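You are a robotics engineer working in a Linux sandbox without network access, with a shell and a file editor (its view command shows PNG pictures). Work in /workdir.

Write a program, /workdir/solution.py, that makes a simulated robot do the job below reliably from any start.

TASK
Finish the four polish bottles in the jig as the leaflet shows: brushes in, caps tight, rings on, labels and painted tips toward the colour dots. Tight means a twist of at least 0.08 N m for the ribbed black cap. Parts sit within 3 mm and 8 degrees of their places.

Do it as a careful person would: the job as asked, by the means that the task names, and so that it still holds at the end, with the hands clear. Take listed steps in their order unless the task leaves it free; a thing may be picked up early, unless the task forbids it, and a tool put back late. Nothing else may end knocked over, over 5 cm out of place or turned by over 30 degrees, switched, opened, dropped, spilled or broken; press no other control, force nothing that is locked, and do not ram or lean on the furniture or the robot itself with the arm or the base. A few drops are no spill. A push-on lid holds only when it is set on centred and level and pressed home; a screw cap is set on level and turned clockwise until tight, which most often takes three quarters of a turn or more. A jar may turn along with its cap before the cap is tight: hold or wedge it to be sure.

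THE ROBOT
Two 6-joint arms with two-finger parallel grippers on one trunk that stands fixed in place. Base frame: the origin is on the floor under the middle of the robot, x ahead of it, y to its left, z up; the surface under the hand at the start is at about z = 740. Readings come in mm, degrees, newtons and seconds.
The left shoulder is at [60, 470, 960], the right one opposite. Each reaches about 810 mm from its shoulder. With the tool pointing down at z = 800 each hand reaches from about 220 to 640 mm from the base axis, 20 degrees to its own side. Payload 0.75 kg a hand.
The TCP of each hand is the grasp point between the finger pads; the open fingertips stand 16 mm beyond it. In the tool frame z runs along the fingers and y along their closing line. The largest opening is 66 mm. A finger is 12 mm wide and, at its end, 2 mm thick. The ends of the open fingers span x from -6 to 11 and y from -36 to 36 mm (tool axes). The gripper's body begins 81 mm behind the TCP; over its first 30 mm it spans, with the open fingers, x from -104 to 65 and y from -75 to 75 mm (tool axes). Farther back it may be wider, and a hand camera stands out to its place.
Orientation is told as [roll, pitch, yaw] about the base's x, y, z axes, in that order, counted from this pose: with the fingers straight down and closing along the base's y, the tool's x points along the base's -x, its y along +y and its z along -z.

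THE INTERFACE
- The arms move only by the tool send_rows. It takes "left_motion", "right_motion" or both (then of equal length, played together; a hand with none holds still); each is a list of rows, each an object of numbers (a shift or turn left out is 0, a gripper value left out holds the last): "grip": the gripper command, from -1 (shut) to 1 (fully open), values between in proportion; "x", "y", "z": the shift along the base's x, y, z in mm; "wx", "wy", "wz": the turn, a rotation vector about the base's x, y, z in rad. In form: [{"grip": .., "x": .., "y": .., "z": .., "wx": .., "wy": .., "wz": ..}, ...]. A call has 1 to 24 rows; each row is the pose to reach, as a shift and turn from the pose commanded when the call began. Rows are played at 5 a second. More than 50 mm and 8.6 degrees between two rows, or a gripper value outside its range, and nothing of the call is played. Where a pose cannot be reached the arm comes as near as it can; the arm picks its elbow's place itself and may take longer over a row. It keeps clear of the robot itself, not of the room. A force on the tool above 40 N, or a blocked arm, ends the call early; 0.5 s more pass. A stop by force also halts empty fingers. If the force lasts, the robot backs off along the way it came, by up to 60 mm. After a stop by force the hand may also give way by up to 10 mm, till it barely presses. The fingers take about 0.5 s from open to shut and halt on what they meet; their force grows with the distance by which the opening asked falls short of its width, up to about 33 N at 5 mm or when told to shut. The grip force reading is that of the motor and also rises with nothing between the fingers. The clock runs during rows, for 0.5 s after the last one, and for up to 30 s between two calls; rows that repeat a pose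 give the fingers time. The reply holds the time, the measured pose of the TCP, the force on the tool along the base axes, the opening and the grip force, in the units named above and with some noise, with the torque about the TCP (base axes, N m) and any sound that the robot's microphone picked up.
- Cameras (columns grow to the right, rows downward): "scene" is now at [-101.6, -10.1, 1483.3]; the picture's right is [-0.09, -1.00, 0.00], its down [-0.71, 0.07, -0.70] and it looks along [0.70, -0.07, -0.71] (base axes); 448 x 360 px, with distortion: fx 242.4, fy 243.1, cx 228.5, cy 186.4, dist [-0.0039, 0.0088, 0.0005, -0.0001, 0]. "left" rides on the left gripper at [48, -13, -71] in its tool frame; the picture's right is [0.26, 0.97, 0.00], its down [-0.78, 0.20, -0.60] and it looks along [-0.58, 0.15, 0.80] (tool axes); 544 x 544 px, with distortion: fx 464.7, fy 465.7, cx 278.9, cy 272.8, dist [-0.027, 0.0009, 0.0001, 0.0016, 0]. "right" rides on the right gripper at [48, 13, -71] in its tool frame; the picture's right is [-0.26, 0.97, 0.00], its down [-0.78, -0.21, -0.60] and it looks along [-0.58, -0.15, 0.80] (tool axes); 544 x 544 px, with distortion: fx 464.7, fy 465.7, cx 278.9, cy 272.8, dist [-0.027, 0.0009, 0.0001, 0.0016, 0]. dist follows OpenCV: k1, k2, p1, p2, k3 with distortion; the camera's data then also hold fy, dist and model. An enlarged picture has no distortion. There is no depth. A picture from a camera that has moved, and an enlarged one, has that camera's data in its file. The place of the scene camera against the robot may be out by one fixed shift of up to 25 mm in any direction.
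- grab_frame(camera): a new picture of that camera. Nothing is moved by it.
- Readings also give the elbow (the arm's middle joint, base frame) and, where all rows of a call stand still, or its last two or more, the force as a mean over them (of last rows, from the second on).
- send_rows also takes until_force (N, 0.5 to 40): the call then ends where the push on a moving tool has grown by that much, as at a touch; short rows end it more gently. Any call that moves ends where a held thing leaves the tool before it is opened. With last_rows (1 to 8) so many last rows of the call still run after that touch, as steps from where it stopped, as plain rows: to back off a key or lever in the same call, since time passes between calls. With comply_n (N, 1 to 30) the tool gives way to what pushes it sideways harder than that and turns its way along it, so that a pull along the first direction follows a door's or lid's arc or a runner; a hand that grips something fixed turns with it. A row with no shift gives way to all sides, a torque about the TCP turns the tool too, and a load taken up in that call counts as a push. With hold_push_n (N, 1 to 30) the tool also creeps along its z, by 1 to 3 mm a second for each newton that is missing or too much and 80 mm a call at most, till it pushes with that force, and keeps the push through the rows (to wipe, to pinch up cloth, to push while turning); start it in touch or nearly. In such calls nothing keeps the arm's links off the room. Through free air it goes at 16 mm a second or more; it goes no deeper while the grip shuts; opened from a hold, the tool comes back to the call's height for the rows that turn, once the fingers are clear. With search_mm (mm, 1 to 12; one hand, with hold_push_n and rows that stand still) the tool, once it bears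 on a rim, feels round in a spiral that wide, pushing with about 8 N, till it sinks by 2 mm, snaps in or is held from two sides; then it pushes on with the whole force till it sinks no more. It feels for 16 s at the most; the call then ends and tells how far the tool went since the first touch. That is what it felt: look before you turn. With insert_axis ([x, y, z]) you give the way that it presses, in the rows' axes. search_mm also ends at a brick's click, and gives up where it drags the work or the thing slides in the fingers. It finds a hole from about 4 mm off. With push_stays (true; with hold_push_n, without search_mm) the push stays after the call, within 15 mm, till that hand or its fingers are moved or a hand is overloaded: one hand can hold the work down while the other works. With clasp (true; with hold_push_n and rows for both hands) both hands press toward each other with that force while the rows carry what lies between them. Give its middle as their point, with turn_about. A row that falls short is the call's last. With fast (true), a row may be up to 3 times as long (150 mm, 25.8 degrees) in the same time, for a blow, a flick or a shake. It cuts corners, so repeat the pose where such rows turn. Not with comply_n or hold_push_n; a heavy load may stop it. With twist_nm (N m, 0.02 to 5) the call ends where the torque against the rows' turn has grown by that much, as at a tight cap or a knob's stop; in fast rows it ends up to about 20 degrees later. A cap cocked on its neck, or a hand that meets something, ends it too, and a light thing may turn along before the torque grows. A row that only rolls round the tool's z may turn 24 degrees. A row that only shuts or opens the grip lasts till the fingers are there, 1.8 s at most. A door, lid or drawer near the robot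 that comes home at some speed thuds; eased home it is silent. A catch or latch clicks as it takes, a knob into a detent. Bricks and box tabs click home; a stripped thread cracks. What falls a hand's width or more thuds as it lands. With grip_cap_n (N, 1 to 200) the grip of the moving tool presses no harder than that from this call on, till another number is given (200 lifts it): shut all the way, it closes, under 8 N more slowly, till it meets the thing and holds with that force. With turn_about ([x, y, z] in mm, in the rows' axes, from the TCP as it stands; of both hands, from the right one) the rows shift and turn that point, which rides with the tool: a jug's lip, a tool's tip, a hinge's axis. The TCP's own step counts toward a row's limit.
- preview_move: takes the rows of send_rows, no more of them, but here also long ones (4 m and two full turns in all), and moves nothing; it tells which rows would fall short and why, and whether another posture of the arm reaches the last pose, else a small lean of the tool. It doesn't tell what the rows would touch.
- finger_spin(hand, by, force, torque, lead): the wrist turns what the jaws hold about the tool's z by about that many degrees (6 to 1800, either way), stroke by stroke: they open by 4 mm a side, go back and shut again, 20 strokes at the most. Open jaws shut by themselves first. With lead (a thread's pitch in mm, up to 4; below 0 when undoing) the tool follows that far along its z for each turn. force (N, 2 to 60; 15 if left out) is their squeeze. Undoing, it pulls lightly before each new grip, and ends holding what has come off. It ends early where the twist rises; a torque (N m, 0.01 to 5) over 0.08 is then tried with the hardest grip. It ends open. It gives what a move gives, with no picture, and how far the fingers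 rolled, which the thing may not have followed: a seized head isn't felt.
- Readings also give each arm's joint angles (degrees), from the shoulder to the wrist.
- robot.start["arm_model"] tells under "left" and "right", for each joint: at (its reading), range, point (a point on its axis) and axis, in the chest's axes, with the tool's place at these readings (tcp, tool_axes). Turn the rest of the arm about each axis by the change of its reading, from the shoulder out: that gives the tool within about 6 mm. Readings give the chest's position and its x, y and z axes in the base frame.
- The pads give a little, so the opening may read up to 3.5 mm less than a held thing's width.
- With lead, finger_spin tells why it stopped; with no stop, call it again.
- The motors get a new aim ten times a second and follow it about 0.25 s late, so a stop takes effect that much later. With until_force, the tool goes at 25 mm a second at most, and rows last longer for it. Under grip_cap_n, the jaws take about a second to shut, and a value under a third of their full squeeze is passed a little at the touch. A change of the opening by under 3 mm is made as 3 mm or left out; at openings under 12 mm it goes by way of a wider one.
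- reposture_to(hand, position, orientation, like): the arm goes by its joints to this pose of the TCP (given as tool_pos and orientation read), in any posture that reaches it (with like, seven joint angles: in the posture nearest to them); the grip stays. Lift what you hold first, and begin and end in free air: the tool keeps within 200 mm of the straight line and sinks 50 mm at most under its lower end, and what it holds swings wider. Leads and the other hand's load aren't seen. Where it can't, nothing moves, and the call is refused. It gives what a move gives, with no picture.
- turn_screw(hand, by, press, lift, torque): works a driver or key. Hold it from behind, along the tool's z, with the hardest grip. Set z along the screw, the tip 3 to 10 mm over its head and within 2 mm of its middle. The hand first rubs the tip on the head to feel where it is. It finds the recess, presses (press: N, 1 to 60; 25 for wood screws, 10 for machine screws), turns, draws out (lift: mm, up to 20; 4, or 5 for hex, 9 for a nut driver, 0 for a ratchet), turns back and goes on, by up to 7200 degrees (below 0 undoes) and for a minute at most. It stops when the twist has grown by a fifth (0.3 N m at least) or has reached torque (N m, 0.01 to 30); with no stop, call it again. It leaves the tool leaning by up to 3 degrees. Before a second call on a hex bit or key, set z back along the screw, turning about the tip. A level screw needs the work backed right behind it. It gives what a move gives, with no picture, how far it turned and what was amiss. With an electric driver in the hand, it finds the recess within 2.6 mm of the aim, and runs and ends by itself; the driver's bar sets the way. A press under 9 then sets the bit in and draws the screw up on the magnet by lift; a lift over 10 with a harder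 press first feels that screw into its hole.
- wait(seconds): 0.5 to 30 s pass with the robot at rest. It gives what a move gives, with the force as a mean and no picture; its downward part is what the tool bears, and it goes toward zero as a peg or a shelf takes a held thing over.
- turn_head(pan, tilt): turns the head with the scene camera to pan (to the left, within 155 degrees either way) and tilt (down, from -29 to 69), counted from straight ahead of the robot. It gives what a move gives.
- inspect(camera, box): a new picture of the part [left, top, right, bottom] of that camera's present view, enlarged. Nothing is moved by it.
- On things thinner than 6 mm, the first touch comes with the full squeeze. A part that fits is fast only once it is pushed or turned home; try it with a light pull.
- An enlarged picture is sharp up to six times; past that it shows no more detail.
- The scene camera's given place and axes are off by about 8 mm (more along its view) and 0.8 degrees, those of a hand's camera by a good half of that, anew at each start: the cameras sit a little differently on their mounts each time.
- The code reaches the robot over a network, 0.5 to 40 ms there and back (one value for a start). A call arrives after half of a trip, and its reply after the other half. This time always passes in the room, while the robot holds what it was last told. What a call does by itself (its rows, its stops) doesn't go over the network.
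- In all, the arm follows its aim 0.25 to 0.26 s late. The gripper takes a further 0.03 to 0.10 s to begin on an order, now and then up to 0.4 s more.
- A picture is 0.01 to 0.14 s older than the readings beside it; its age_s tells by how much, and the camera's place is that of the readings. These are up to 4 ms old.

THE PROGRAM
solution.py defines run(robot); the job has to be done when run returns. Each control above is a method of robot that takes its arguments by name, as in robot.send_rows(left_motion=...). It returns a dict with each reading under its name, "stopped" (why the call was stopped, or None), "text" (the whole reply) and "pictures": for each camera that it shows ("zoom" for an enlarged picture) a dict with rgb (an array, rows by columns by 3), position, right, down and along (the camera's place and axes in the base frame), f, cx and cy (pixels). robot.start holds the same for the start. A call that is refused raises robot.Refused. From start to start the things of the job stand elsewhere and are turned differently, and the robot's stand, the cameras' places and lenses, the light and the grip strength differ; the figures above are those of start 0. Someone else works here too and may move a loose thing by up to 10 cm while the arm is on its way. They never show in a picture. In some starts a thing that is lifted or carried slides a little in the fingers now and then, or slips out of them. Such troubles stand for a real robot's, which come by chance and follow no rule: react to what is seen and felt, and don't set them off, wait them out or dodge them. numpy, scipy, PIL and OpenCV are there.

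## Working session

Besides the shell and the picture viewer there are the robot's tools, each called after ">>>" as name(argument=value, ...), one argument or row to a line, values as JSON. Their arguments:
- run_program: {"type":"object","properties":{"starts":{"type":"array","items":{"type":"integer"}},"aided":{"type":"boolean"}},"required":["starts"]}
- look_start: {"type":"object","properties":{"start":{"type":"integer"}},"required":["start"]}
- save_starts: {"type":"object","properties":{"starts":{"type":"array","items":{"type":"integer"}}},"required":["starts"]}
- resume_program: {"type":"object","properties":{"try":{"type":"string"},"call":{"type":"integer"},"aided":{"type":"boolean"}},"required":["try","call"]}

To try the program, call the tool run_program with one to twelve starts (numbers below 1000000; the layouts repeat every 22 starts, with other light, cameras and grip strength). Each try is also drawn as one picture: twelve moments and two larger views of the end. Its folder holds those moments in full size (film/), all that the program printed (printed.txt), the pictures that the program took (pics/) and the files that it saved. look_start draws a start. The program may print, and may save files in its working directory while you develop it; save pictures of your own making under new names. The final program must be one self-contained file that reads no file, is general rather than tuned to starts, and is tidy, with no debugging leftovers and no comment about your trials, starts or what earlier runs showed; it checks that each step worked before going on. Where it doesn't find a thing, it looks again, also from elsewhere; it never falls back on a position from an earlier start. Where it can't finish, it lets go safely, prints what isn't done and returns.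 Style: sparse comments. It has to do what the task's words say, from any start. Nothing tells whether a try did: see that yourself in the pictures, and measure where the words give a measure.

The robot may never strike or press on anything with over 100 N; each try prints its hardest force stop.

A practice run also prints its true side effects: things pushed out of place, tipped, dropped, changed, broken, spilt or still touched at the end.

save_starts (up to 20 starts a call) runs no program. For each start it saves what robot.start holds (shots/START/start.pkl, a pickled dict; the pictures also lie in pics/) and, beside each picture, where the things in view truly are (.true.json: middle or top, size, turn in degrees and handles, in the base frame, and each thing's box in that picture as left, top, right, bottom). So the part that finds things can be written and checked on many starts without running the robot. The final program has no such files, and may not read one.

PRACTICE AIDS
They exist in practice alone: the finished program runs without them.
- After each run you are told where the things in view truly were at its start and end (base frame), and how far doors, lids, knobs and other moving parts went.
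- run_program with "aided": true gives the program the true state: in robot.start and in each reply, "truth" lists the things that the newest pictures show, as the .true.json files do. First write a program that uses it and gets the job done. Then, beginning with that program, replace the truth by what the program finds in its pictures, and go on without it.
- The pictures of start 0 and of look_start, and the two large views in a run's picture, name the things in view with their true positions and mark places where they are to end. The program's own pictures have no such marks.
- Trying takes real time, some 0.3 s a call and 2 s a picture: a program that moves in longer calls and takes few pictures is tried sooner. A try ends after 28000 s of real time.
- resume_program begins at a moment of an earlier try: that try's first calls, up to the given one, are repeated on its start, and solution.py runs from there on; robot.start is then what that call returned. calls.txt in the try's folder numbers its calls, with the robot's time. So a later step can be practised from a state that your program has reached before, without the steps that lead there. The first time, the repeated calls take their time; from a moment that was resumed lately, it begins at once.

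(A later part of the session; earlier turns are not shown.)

View /workdir/m2.png

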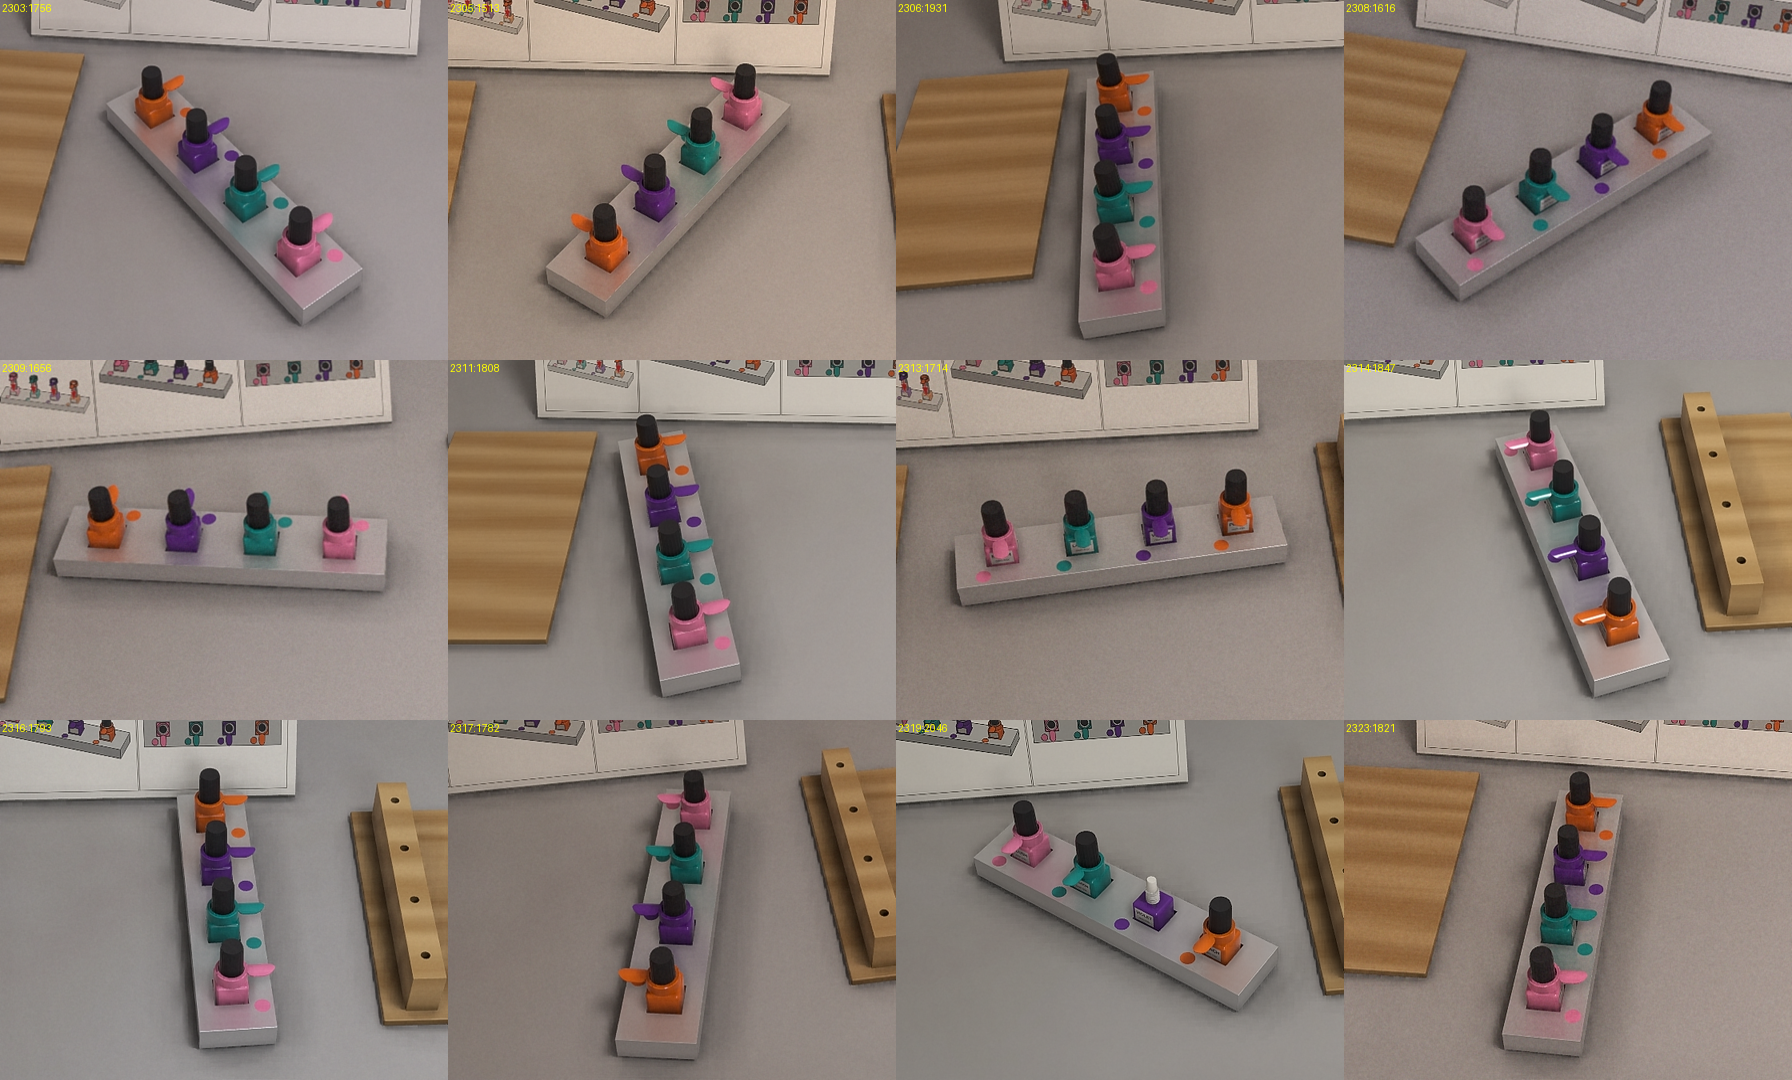

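View /workdir/m1.png

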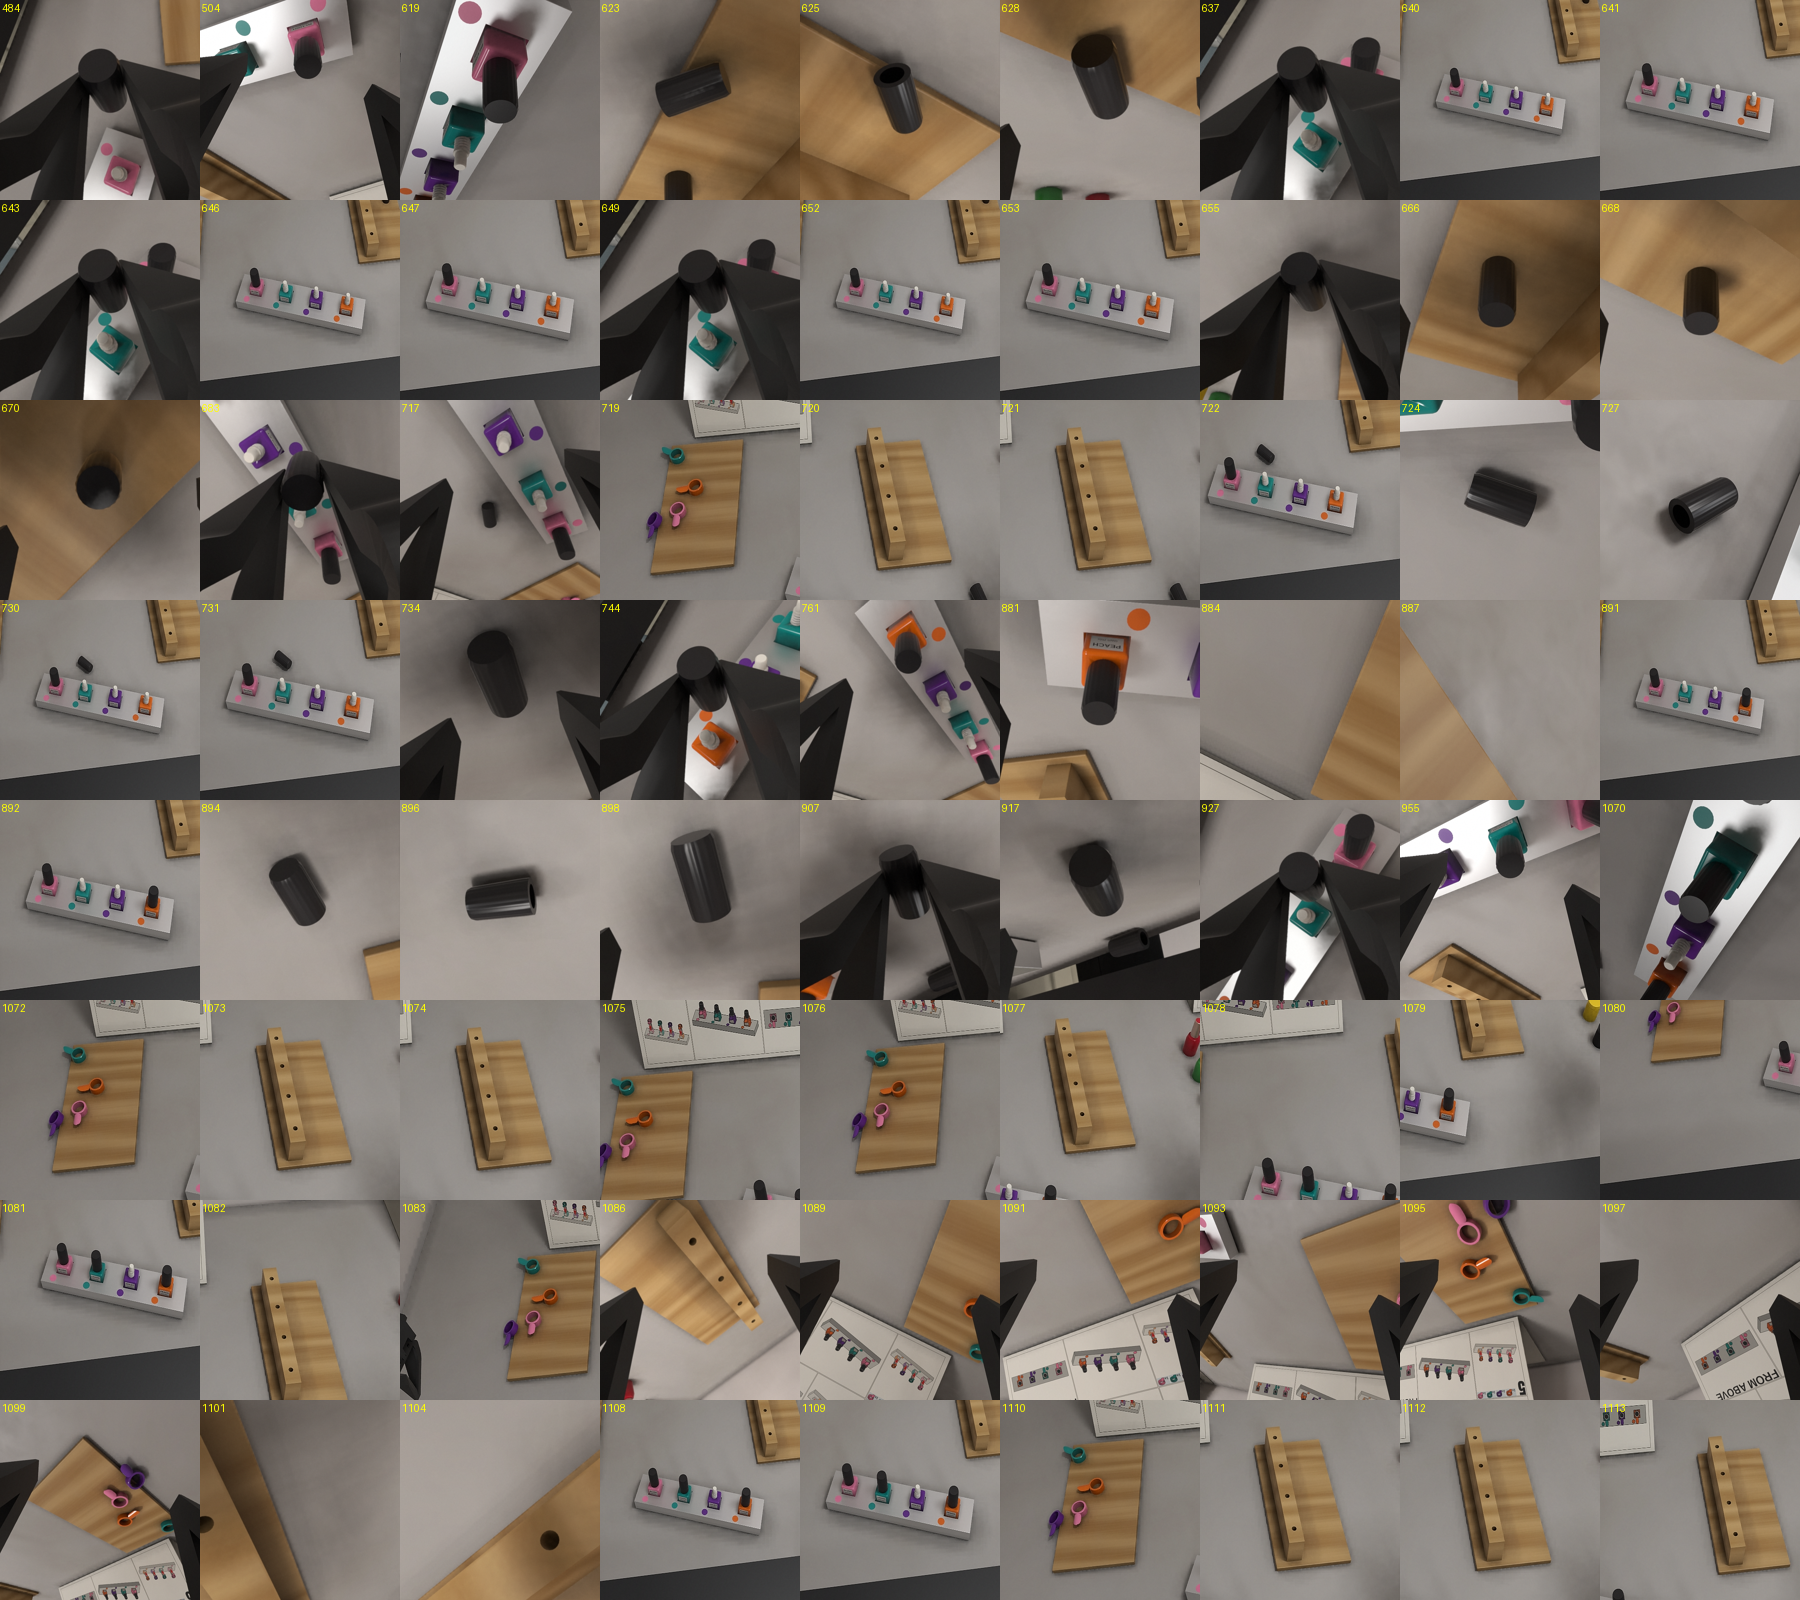

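```bash
cd /workdir; ls; cmp solution.py dev/final_candidate5.py && echo same; wc -l solution.py; ls runs | tail -15; ls src
```

```text
build.py
dev
layouts.txt
lg
ln
m1.png
m2.png
mont.py
pics
runs
shots
sm
solution.py
src
src_c3
src_c4
src_slow
start0
vw
same
2617 solution.py
068_start2240
068_start2241
069_start2237
070_start2303
070_start2305
070_start2306
070_start2308
070_start2309
070_start2311
070_start2313
070_start2314
070_start2316
070_start2317
070_start2319
070_start2323
00_base.py
10_shapes.py
20_vision.py
25_find.py
30_arm.py
40_space.py
45_grasps.py
47_push.py
50_bench.py
60_job.py
```

```bash
cd /workdir; for d in runs/070_*; do echo "== $d"; cat $d/printed.txt | head -30; done
```

```text
== runs/070_start2303
All four bottles are finished.
== runs/070_start2305
All four bottles are finished.
== runs/070_start2306
All four bottles are finished.
== runs/070_start2308
All four bottles are finished.
== runs/070_start2309
All four bottles are finished.
== runs/070_start2311
All four bottles are finished.
== runs/070_start2313
All four bottles are finished.
== runs/070_start2314
All four bottles are finished.
== runs/070_start2316
All four bottles are finished.
== runs/070_start2317
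All four bottles are finished.
== runs/070_start2319
Not done (the ring does not sit right): cap of the purple place, ring of the purple place.
== runs/070_start2323
All four bottles are finished.
```

```bash
cd /workdir; cat src/60_job.py
```

```text
# ----------------------------------------------------------------- the job

STEPS = ("bottle", "brush", "cap", "ring")
TIGHT = 0.08
THREAD = 8.0
SHORTFALLS = {"bottle": 4.0, "brush": 4.0, "cap": 9.0, "ring": 32.0}
SNAGS = {"bottle": (0, 0), "brush": (0, 0), "cap": (3, 10), "ring": (12, 41)}
STROKES = {"bottle": POCKET_DEPTH, "brush": 39.0, "cap": 18.0, "ring": 38.0}
ENDS = {"bottle": -24.0, "brush": -26.0, "cap": -18.0, "ring": -5.0}


def lift_of(part):
    """How far a part has to rise before it is free."""
    return 52.0 if part.racked or (part.kind == "ring" and part.at[2] > JIG_TOP + 12) else 25.0


def leans(part):
    return part.kind == "cap" and 0.2 < abs(part.T[2, 2]) < 0.95


class Job(Bench):
    home = None

    def prepare(self):
        self.find_jig()
        for arm in self.arms:
            self.calibrate(arm, 3)
        self.survey()
        self.home = state_of(self.jig.T)

    def loose(self):
        return [body for body in self.things(self.jig) if getattr(body, "slot", None) is None]

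    def bring_jig(self):
        """Draws the jig to where the arms can work upright over it."""
        pulls = 0
        while remoteness(state_of(self.jig.T)) > (20 if pulls else 30) and pulls < 7:
            slots = [slot for slot in range(4) if all(part.slot != slot for part in self.parts)]
            number, slot, end = plan_pull(self.jig.T, slots, self.loose() + [STAND])
            self.pull(self.arms[number], slot, end)
            pulls += 1
        if pulls:
            for arm in self.arms:
                self.calibrate(arm, 3)

    def pull(self, arm, slot, end):
        """Hooks the shut fingers into a pocket and draws it to a point."""
        def hook(at, z):
            out = at - arm.shoulder[:2]
            R = aim(heading(out), np.degrees(np.arcsin(np.clip((norm(out) - 570) / 200, 0, 0.6))))
            return pose(np.r_[at, z] - R @ (PAD[0], 0, 12), R)

        self.go(arm, arm.joints(hook(apply(self.jig.T, POCKETS[slot])[:2], JIG_TOP + 55)))
        seen = self.sight_jig(arm.look())
        if not seen:
            self.find_jig(self.jig.at[:2])
            return self.calibrate(arm, 2)
        start, top = apply(seen.T, POCKETS[slot])[:2], apply(seen.T, POCKETS[slot])[2]
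        arm.set_opening(0, 2)
        arm.line(hook(start, top + 22), 12)
        arm.settle(hook(start, top + 12), within=2)
        arm.line(hook(start, top - 7), 6)
        if arm.miss(hook(start, top - 7))[2] > -6:
            end = end + unit(end - start) * 11
            for at in np.linspace(start, end, int(norm(end - start) / 30) + 2)[1:]:
                step = arm.miss(hook(at, top - 7))
                step[2] = max(0.7 * step[2], min(arm.push() - 8, 0))
                if norm(step[:2]) > 55 or not arm.nudge(step, rows=4):
                    break
            arm.nudge(np.r_[unit(start - end) * 8, 0, 0, 0, 0])
        arm.slack, arm.order = np.zeros(6), arm.nominal(arm.q + sag(arm.q))
        arm.follow(arm.sweep(raised(arm, arm.q, 60)))
        arm.set_opening(66, 0)
        self.find_jig(dragged(state_of(self.jig.T)[None], POCKETS[[slot]], end[None], 95)[-1, 0, :2])

    def return_jig(self):
        """Pushes the jig back to where it stood."""
        self.find_jig(self.jig.at[:2])
        self.find_boards()
        failed = []
        for _ in range(12):
            before = self.jig.T
            if astray(state_of(before), self.home) < 40:
                return
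            push = plan_push(self.arms, before, self.home, self.fixtures + self.loose(), failed)
            if not push:
                break
            self.attempt(self.push, *push)
            self.find_jig(self.jig.at[:2])
            failed = failed + [push[:2]] if norm(gap(self.jig.T, before)) < 5 else []
            if not failed:
                self.mind_rings()
        if astray(state_of(self.jig.T), self.home) > 85:
            raise Trouble("the jig cannot be pushed to its place")

    def mind_rings(self):
        """The rings creep round on their bottles while the jig slides, so they are checked and turned back."""
        slots = [slot for slot in range(4) if self.finished("ring", slot)]
        for slot in slots:
            self.attempt(self.confirm, self.placed("ring", slot))
        self.finish("ring", slots)

    def push(self, arm, side, slant, length, touch):
        """Sets the shut fingers down beside the jig and slides it along."""
        def tool(jig, back=0.0, up=0.0):
            return jig @ shifted(touch, Z * up - back * SIDES[side][:3, 0])

        arm.set_opening(0, 1)
        self.go(arm, arm.joints(tool(self.jig.T, BERTH, OVERLOOK)))
        seen = self.sight_jig(arm.look()) or self.sight_jig(self.head.look(self.jig.at, 165))
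        if not seen:
            raise Trouble("the jig has moved")
        start = shifted(self.jig.T, Z * (seen.T[2, 3] - JIG_TOP))
        arm.line(tool(start, BERTH, OVERLOOK - 15), hold=0)
        arm.settle(tool(start, BERTH, OVERLOOK - 22), within=2)
        if arm.line(tool(start, BERTH), 7, free=False) and arm.miss(tool(start, BERTH))[2] > -6:
            track = start @ poses_of(pushed(side, slant, length, length // 5 + 2), 0)
            count = arm.shove([tool(start, 4), *tool(track)])
            self.put_jig(track[max(count - 2, 0)])
            arm.line(shifted(arm.tool(), 3 * Z - BERTH * (self.jig.T @ SIDES[side])[:3, 0]), 6)
        self.lift(arm, OVERLOOK)

    # ---- taking a part

    def spots(self, arm, part):
        """Free places on the table where the arm can change its grasp."""
        places = grid(range(270, 421, 25), np.arange(190, 431, 25) * arm.side, [TABLE + 4])
        places = places[np.abs(norm((places - arm.shoulder)[:, :2]) - 375) < 45]
        free = distances(places, self.obstacles(part), 95, -np.inf)
        free += 40 * (part.grasped > 2) * self.random.random(len(free))
        first = free.argmax()
        second = np.argmax(free - 30 * ramp(norm(places - places[first]), 90, 30))
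        return places[[first, second], :2]

    def goals(self, kind, slot, base=None):
        """The poses in which a part counts as placed."""
        if base is None:
            base = self.jig.T @ pose(BOTTLE_SEATS[slot])
        yaws = heading(self.jig.T[:3, 0]) + around(15 if kind in ("brush", "cap") else 360)
        return np.array([flat(*base[:2, 3], base[2, 3] + SEATS[kind], yaw) for yaw in yaws])

    def placed(self, kind, slot):
        return next((part for part in self.parts if (part.kind, part.slot) == (kind, slot)), None)

    def plan(self, part, slot, direct=True):
        goals = self.goals(part.kind, slot)
        if not part.oriented:
            goals = np.array([quarter(goals[0], k) for k in range(4)])
        for slant in (0, 10, 20):
            moves = [plan_move(arm, part, goals, self.spots(arm, part), self.obstacles(part), lift_of(part), slant,
                               direct and part.oriented)
                     for arm in self.arms if norm(part.at - arm.shoulder) < 800]
            if any(moves):
                return min(filter(None, moves), key=lambda move: move.cost)
        part.located = False
        raise Trouble(f"no way to grasp the {part.kind}")

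    def faces_front(self, view, part, T):
        """Whether nothing in a picture speaks against the label being on the -y side."""
        signs = label_signs(view, T, part.colour, self.things(part))
        return signs[0] > signs[1:].max() - 0.5

    def grasp(self, part, move):
        arm = move.arm
        stand_off = part.T @ move.reach @ STAND_OFF
        wide = room(stand_off[None], hand_points(66), self.obstacles())[0] > 12
        if abs(arm.opening - (66 if wide else move.opening)) > 3:
            arm.set_opening(66 if wide else move.opening, 1)
        self.go(arm, arm.joints(stand_off))
        view = arm.look(part.at, part.shape.radius + 25)
        level = levelled(part.shape, part.T, 2) is not None
        cov = spread(5, 5, 2.5, *[0.7 if level else 4] * 2, 5)
        fit = max((Fit([view] + part.views, part.shape, part.T, cov, self.things(part), reach) for reach in (2.5, 6)),
                  key=lambda fit: fit.score)
        end_on = part.kind == "cap" and abs(unit(view.eye - part.at) @ part.T[:3, 2]) > 0.96
        if not fit.count or fit.scores[0] < (0.35 if end_on or part.kind == "brush" else 0.5):
            part.located = False
            raise Trouble(f"the {part.kind} has moved")
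        part.T = fit.T
        if part.kind == "bottle" and part.oriented and not self.faces_front(view, part, fit.T):
            part.located = part.oriented = False
            raise Trouble("the label is on another side")
        tool = part.T @ move.reach
        if abs(arm.opening - move.opening) > 3:
            arm.set_opening(move.opening, 1)
        arm.line(tool @ pose(Z * -32), 12, hold=0)
        arm.settle(tool @ pose(Z * -26), onward=tool[:3, 2], within=1.2, tries=3)
        part.located, part.views = False, []
        if not arm.line(tool, 6, free=False):
            raise Trouble("the hand met something")
        for _ in range(2):
            miss = arm.miss(tool)
            if abs(miss[2]) > 1.5 or norm(miss[:2]) > 2.5:
                arm.nudge(np.r_[np.clip(miss[:3], -5, 5) * 0.8, 0, 0, 0])
        before = arm.tool()
        arm.set_opening(0, 3)
        if abs(arm.opening - move.width + 1) > 3.5:
            raise Trouble(f"the fingers missed the {part.kind}")
        arm.load, arm.held = part, inv(move.grasp)
        part.grasped += 1
        arm.held[[0, 2], 3] += apply(inv(before), part.at)[[0, 2]] - inv(move.reach)[[0, 2], 3]

    def lift(self, arm, height):
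        up = arm.tool(raised(arm, arm.q, height))
        if not arm.line(up, 8):
            raise Trouble(f"the {arm.name} arm was stopped: {arm.stopped}")

    def sight_load(self, arm, view, tool=None):
        """Measures how the part sits in the fingers, in which it may have slid or swung."""
        def fit_from(step, reach):
            fit = Fit([view], part.shape, tool @ moved(arm.held, step, PAD), cov, (), reach)
            fit.worth = fit.score * (fit.count >= 28) - 0.05 * any(step) - abs(step[4]) / 500
            return fit

        part, tool = arm.load, arm.tool() if tool is None else tool
        axes = block_diag(tool[:3, :3], tool[:3, :3])
        cov = axes @ spread(3, 0.5, 3, 1.5, 6, 1.5) @ axes.T
        steps = [np.r_[0, 0, 0, Y * swing] for swing in range(-77, 78, 7)]
        steps += [np.r_[x, 0, z, 0, 0, 0] for x, z, _ in circle(7, 0, 6)]
        fit = max([fit_from(np.zeros(6), 2)] + [fit_from(step, 4.5) for step in steps], key=lambda fit: fit.worth)
        if fit.worth < (0.6 if part.kind == "brush" else 0.45):
            return None
        arm.held = inv(tool) @ fit.T
        return fit

    def show_load(self, arm):
        """Turns the side of the fingers to the scene camera and measures the load in its picture."""
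        at = np.array([380, 150 * arm.side, 930])
        tools, sight = poses_from(at, POSTURES), unit(self.head.place(None)[:3, 3] - at) @ POSTURES
        costs = strain(arm, tools) - 6 * np.abs(sight[:, 1]) + 10 * ramp(sight[:, 2], -0.35, -0.6)
        self.go(arm, arm.joints(tools[costs.argmin()]))
        view = self.head.look(at, 70)
        hand = Fit([view], fingers(arm.opening), arm.tool(), spread(4, 4, 4, 0.7, 0.7, 0.7), (), 8)
        view.screens = [Body(hand.shape, hand.T)]
        return hand.score > 0.5 and self.sight_load(arm, view, hand.T)

    # ---- putting it down

    def lower(self, arm, T, point, beyond=2.0, press=6.0):
        """Goes down till a little beyond a pose or till it bears on something; tells how far it fell short."""
        for count in range(24):
            miss, push = arm.miss(T, point), arm.push()
            if miss[2] > beyond or push > press or (push > 2 and arm.force[2] > 14):
                break
            step = min(np.clip(-miss[2] / 2, 2.5, 4 + 2 * count), press + 2 - push) + max(-push, 0) / 2
            if not arm.nudge(np.r_[miss[:2] * 0.5 * (push < 3), -step, miss[3:] * 0.3], point, int(step / 3) + 1):
                break
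        return -arm.miss(T, point)[2]

    def let_go(self, arm):
        part = arm.load
        part.T, arm.load = arm.tool() @ arm.held, None
        arm.nudge(np.r_[0, 0, max(arm.push(), 0) + 3, 0, 0, 0])
        arm.set_opening(arm.opening + 13, 2)
        self.lift(arm, 45)

    def easiest(self, arm, targets):
        """That one of the poses to which the held part is brought most easily."""
        tools = targets @ inv(arm.held)
        costs = strain(arm, tools) + np.minimum(strain(arm, tools, HOVER), 20)
        if np.isinf(costs.min(initial=np.inf)):
            raise Trouble(f"the {arm.load.kind} cannot be put there with this grasp")
        costs += 6 * (arm.load.tries > 0) * self.random.random(len(costs))
        best = np.argsort(costs)[:8]
        tight = [crowding(tool, arm.opening - 5, self.obstacles(), Z * 40)[0] for tool in tools[best]]
        return targets[best[np.argmin(costs[best] / 2 + np.minimum(tight, 9))]]

    def set_down(self, arm, target=None):
        part = arm.load
        if target is None:
            spots, R = self.spots(arm, part), (arm.tool() @ arm.held)[:3, :3]
            targets = stages(part, spots)
            if np.isinf(strain(arm, targets @ inv(arm.held)).min()):
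                targets = np.array([resting(part, spot, turn(Z * yaw) @ R) for spot in spots for yaw in around(18)])
            target = self.easiest(arm, targets)
        self.go(arm, arm.joints(shifted(target @ inv(arm.held), Z * 25)))
        self.sight_load(arm, arm.look())
        tool = target @ inv(arm.held)
        arm.line(shifted(tool, Z * 7))
        self.lower(arm, tool, arm.held[:3, 3], 3, 4)
        self.let_go(arm)
        R = frame_with_z(target[:3, 2] * (1, 1, 0) + X / 10, Z) if part.kind == "brush" else target[:3, :3]
        part.T = resting(part, part.at[:2], R)
        part.located = part.oriented and part.kind != "brush"

    def sight_stack(self, view, slot, hiding=()):
        """The pose that a picture gives to the place of a slot's bottle, or None."""
        seen = self.sight_jig(view, hiding)
        if not seen:
            return None
        base = self.placed("bottle", slot)
        if not base:
            return seen.T @ pose(BOTTLE_SEATS[slot])
        others = self.things(base) + list(hiding)
        fit = Fit([view], base.shape, seen.T @ base.seat, spread(1, 1, 0.3, 0.3, 0.3, 2.5), others, 2.5)
        return fit.T if fit.score > 0.5 else seen.T @ base.seat

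    def outlook(self, arm, gate, slot):
        """Joint angles near a pose at which the slot and enough of the jig show past the fingers and their load."""
        own = np.vstack([circle(r, z, 8, POCKETS[slot]) for r, z in ((15, 20), (6, 32), (20, 0))])
        marks = apply(self.jig.T, np.vstack([own] + [mark.points for mark in JIG.marks]))
        shifts = np.vstack([Z * 8] + [circle(r, z, 8) for r, z in ((22, 12), (44, 18), (44, 45), (70, 45))])
        tools = poses_from(gate[:3, 3] + shifts, gate[:3, :3])
< truncated lines 306-319 >
..., back * 5):
            before = arm.miss(T, point)[2]
            arm.nudge(np.r_[step, arm.push() - 5, 0, 0, 0], point, 3)
            if arm.miss(T, point)[2] > before + 2:
                return True
        return False

    def take_aim(self, arm, slot, above):
        """Brings the held part near its place and measures both; tells the tool pose that seats it."""
        part, shown = arm.load, False
        for _ in range(3):
            held, target = arm.held, self.easiest(arm, self.goals(part.kind, slot))
            self.go(arm, self.outlook(arm, shifted(target @ inv(held), above), slot))
            view = arm.look()
            if not (self.sight_load(arm, view) or shown):
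                shown = True
                self.show_load(arm)
            elif norm(gap(arm.held, held)[3:]) < 8:
                load = Body(part.shape, arm.tool() @ arm.held)
                base = self.sight_stack(view, slot, [load])
                if base is None:
                    raise Trouble("the jig has moved")
                goals = self.goals(part.kind, slot, base)
                return goals[np.argmax(goals[:, :3, 0] @ load.T[:3, 0])] @ inv(arm.held)
        raise Trouble(f"the {part.kind} does not stay put in the fingers")

    def leave(self, arm, slot):
        """Lets go of a part that is in its place."""
        arm.load.slot, arm.load.seat = slot, inv(self.jig.T) @ self.goals(arm.load.kind, slot)[0]
        self.let_go(arm)
        self.put_jig(self.jig.T)

    def twirl(self, arm, slot):
        """Turns a ring on its bottle till its tip points the right way."""
        for _ in range(2):
            by = wrap(heading(self.jig.T[:3, 0]) - heading((arm.tool() @ arm.held)[:3, 0]))
            arm.nudge(np.r_[0, 0, 0, Z * by], arm.held[:3, 3], int(abs(by) / 5) + 1)
        self.leave(arm, slot)

    def insert(self, arm, slot):
        """Lowers the held part into its place and lets it go."""
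        kind = arm.load.kind
        above = Z * (STROKES[kind] + 4)
        for count in range(3):
            aside = self.random.choice(circle(1.3, 0, 8)) * (count * arm.load.tries > 0)
            tool = shifted(self.take_aim(arm, slot, above), aside)
            point = apply(arm.held, Z * ENDS[kind])
            arm.line(shifted(tool, above + Z * 10), hold=0)
            arm.settle(shifted(tool, above), point)
            short = self.lower(arm, tool, point)
            for _ in range(3):
                if SNAGS[kind][0] < short < SNAGS[kind][1] and not arm.dropped():
                    self.rock(arm, tool, point)
                    short = self.lower(arm, tool, point)
            if short < SHORTFALLS[kind] or arm.dropped():
                return self.leave(arm, slot)
            arm.line(shifted(tool, above + Z * 10))
        raise Trouble(f"the {kind} does not go in")

    def sight_seated(self, view, part, goal):
        """The fit of a part at its place; a ring may point any way, or hang higher on the cap."""
        def best(tries, worth):
            return max((Fit([view], part.shape, T, cov, self.things(part), reach) for T, reach in tries), key=worth)

        def spun(*heights):
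            return [(goal @ flat(0, 0, up, spin), 3) for up, spin in grid(heights, around(12))]

        cov, plain = spread(1, 1, 3, 3, 3, 12 if part.kind == "ring" else 3), [(goal, 2), (goal, 5)]
        if part.kind != "ring":
            return best(plain, lambda fit: fit.score)
        higher = spun(9, 18, 27) + [(T, 4) for T in perches(goal)]
        seated, hanging = (best(tries, lambda fit: fit.evidence) for tries in (plain + spun(0), higher))
        return hanging if hanging.evidence > seated.evidence + 5 else seated

    def confirm(self, part):
        """Looks whether a part sits in its place and faces the right way; if not, it counts as loose again."""
        arm, views, sightings = self.nearer(part.at), [], []
        front = -self.jig.T[None, :3, 1] if part.kind == "bottle" else None
        slant = 10 if part.kind == "ring" else 42  # from the side, a ring's tip blends in with its bottle
        leeway = 7 if norm((part.at - arm.shoulder)[:2]) > 690 else 4 if part.done else 3
        for _ in range(3):
            views.append(self.watch(arm, part, views, front, slant))
            base = self.sight_stack(views[-1], part.slot)
            if base is None:
                continue
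            goal = self.goals(part.kind, part.slot, base)[0]
            fit = self.sight_seated(views[-1], part, goal)
            sightings.append((fit, views[-1]))
            if fit.score < 0.55 or (part.kind != "brush" and (fit.count < 18 or fit.cov[5, 5] > 2)):
                continue
            off = gap(fit.T, goal)
            if part.kind == "ring" and abs(off[5]) > leeway:
                part.done = False
                break
            facing = part.kind != "bottle" or (abs(off[5]) < 4 and self.faces_front(views[-1], part, fit.T))
            if facing and norm(off[:3]) < 2.3 and norm(off[3:5]) < 6:
                part.done = True
                return
        if part.done:
            return
        if not sightings:
            raise Trouble("the jig has moved")
        fit, view = max(sightings, key=lambda sighting: sighting[0].evidence)
        if fit.score < 0.55 or part.kind == "brush":
            self.doubt(part)
        level = levelled(part.shape, fit.T, 5)
        part.slot, part.T, part.views = None, fit.T if level is None else level, [view]
        part.located = part.oriented = part.kind == "ring"
        raise Trouble(f"the {part.kind} does not sit right")

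    def doubt(self, part):
        """Looks elsewhere for a part that does not show in its place. If it is not found, it gets another check."""
        self.parts.remove(part)
        self.lost, part.tries, known = part.at[:2], part.tries + 1, list(self.parts)
        self.survey(part.kind)
        for other in [other for other in self.parts if other not in known and not other.racked]:
            self.attempt(self.locate, other)
        (self.parts if self.missing(part.kind) and part.tries < 3 else self.doubted).append(part)
        raise Trouble(f"the {part.kind} does not show in its place")

    # ---- screwing the caps down

    def sight_cap(self, view, cap):
        """The place of a cap's bottle in a picture and the pose of the cap, which may be cocked."""
        base = self.sight_stack(view, cap.slot)
        if base is None:
            raise Trouble("the jig has moved")
        at = base[:3, 3]
        guesses = [pose(at + Z * height) for height in (31, 38)]
        guesses += [moved(pose(at + Z * (39 + lean / 4)), np.r_[0, 0, 0, axis], at + Z * (21 + lean / 4))
                    for lean in (11, 21, 31) for axis in circle(lean, 0, 3 + lean // 2)]
        fits = [Fit([view], CAP, T, spread(1, 1, 3, 4, 4, 1), self.things(cap), 3) for T in guesses]
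        fit = max(fits, key=lambda fit: fit.score - angle(fit.T[:3, 2], Z) / 250)
        if fit.score < 0.45:
            self.doubt(cap)
        return at, fit.T

    def grip_cap(self, arm, at, roll):
        """Rolls the open fingers back and shuts them on the cap."""
        arm.set_opening(36, 2)
        arm.roll(roll - arm.q[5])
        arm.nudge(np.r_[(at - apply(arm.tool(), Z * 8)) * 0.7, 0, 0, 0])
        arm.set_opening(0, 3)
        if abs(arm.opening - 19) > 3:
            raise Trouble("the fingers missed the cap")

    def stroke(self, arm, idle):
        """Turns the cap till the wrist's range ends or the twist rises; tells the second highest rise."""
        rises = []
        while arm.q[5] < (160 if rises else 140) and len(rises) < 7:
            if not arm.roll(6 if rises else 16, sink=0 if rises else 0.15):
                raise Trouble(f"the {arm.name} arm was stopped: {arm.stopped}")
            rise = arm.twist - np.median(idle)
            if rises or rise > 1.3 * TIGHT:
                rises.append(rise)
            else:
                idle.append(arm.twist)
        return sorted(rises + [0.0, 0.0])[-2]

    def screw(self, arm, at):
        """Straightens the cap with two pinches and turns it till the fingers slide on it; tells the twist."""
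        idle, twists = [], [0.0]
        for _ in range(5):
            arm.roll(6)
            idle.append(arm.twist)
        for roll in (20, -70):
            self.grip_cap(arm, at, roll)
        for _ in range(7):
            self.grip_cap(arm, at, -158)
            twists.append(self.stroke(arm, idle))
            if max(twists) > 2 * TIGHT or np.sum(np.array(twists) > TIGHT) == 3:
                break
        arm.set_opening(36, 2)
        return max(twists)

    def tighten(self, cap):
        arm = self.nearer(cap.at)
        axes = aim(heading(cap.at - arm.shoulder), 0, 30 * cap.tries)
        arm.set_opening(66, 1)
        self.go(arm, arm.joints(pose(cap.at + Z * 58, axes)))
        base, seen = self.sight_cap(arm.look(), cap)
        at, cocked = base + Z * 41, angle(seen[:3, 2], Z) > 12
        if cocked:
            axes = turn(Z * wrap(heading(seen[:3, 2]) - heading(axes[:, 1]), 180)) @ axes
            arm.line(pose(at + Z * 50, axes))
        arm.settle(pose(at + Z * 38, axes), Z * 8, within=1.0)
        if not arm.line(pose(at + Z * 8, axes), 6, free=False):
            raise Trouble("the hand met something")
        if cocked:
            arm.set_opening(22, 3)
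        twist = self.screw(arm, at)
        self.lift(arm, 50)
        base, seen = self.sight_cap(self.watch(arm, cap), cap)
        if twist < 1.5 * TIGHT or seen[2, 3] - base[2] > 34:
            raise Trouble("the cap is not tight")
        cap.done, cap.seat = True, shifted(cap.seat, -Z * THREAD)
        self.put_jig(self.jig.T)

    # ---- the whole job

    def fetch(self, kind, slot):
        """A loose part for a slot; if none is known, it is looked for."""
        tone = shape_of(kind, slot).tone
        for look in (None, self.survey, self.search, self.reconsider):
            if look:
                look(kind)
            loose = [part for part in self.parts if (part.kind, part.colour, part.slot) == (kind, tone, None)]
            if loose:
                return min(loose, key=lambda part: (part.tries, norm(part.at - self.nearer(part.at).shoulder)))
        self.parts += [part for part in self.doubted if (part.kind, part.slot) == (kind, slot)][-1:]
        raise Trouble(f"no {kind} is in sight")

    def advance(self, kind, slot):
        """Does the next thing that brings a part to its place."""
        part = self.placed(kind, slot)
        if part:
            return self.tighten(part) if kind == "cap" else self.confirm(part)
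        arm = next((arm for arm in self.arms if arm.load), None)
        if arm:
            arm.load.tries += 1
            if arm.load.oriented and arm.load.tries % 3:
                return self.insert(arm, slot)
            arm.load.oriented = False
            return self.set_down(arm)
        part = self.fetch(kind, slot)
        part.tries += 1
        if not part.located:
            self.locate(part)
        move = self.plan(part, slot)
        seated = kind == "ring" and move.final and norm(part.at - move.target[:3, 3]) < 8
        if seated:
            move.reach, move.grasp = shifted(move.reach, Z * 2.5), shifted(move.grasp, Z * 2.5)
        self.grasp(part, move)
        part.tries = 0
        if seated:
            return self.twirl(move.arm, slot)
        self.lift(move.arm, lift_of(part))
        return self.insert(move.arm, slot) if move.final else self.set_down(move.arm, move.target)

    def secure(self, cap):
        """Moves a cap that leans on the rack to the bare table, before a jog can make it roll away."""
        self.locate(cap)
        if leans(cap):
            move = self.plan(cap, 0, direct=False)
            self.grasp(cap, move)
            self.lift(move.arm, lift_of(cap))
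            self.set_down(move.arm, move.target)

    def recover(self):
        """Gets the hands free and up, and finds the jig and what has slipped out."""
        fallen = []
        for arm in self.arms:
            if arm.dropped():
                self.lost = (arm.tool() @ arm.held)[:2, 3]
                fallen.append(arm.load.kind)
                self.parts.remove(arm.load)
                arm.load = None
            if not arm.load and 3 < arm.opening < 56 and arm.grip < -0.9:
                arm.set_opening(arm.opening + 10)
            if arm.tool()[2, 3] < TABLE + 110:
                arm.line(arm.tool(raised(arm, arm.q, 55)))
        before = self.jig.T
        self.find_jig(self.jig.at[:2])
        for kind in fallen:
            self.survey(kind)
        if norm(gap(self.jig.T, before)) > 15 and not any(arm.load for arm in self.arms):
            self.bring_jig()

    def attempt(self, action, *arguments):
        try:
            action(*arguments)
            return True
        except (Trouble, ValueError) as trouble:
            self.trouble = trouble
            return False

    def finished(self, kind, slot):
        return getattr(self.placed(kind, slot), "done", False)

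    def finish(self, kind, slots):
        """Does one step of the leaflet for these slots."""
        tries, slot = dict.fromkeys(slots, 0), None
        while pending := [slot for slot in slots if not self.finished(kind, slot) and tries[slot] < 24]:
            if slot not in pending or not (self.placed(kind, slot) or any(arm.load for arm in self.arms)):
                slot = min(pending, key=lambda slot: tries[slot] // 3)
            tries[slot] += 1
            if not self.attempt(self.advance, kind, slot):
                tries[slot] += 1
                any(self.attempt(self.recover) for _ in range(3))
        self.empty_hands()

    def work(self):
        for action in (self.prepare, self.bring_jig):
            if not any(self.attempt(action) for _ in range(4)):
                return
        for cap in list(filter(leans, self.parts)):
            if not self.attempt(self.secure, cap):
                self.attempt(self.recover)
                self.empty_hands()
        slots = list(range(4))
        for kind in STEPS:
            self.finish(kind, slots)
            slots = [slot for slot in slots if self.finished(kind, slot)]

    def empty_hands(self):
        for arm in self.arms:
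            for _ in range(3):
                if arm.load and not self.attempt(self.set_down, arm):
                    self.attempt(self.recover)


def run(robot):
    job = Job(robot)
    job.work()
    job.empty_hands()
    returned = job.home is None or any(job.attempt(job.return_jig) for _ in range(3))
    for arm in job.arms:
        job.attempt(job.park, arm)
    undone = [f"{kind} of the {colour} place" for kind in STEPS for slot, colour in enumerate(COLOURS)
              if not job.finished(kind, slot)] + ["putting the jig back"] * (not returned)
    print(f"Not done ({job.trouble}): {', '.join(undone)}." if undone else "All four bottles are finished.")
```

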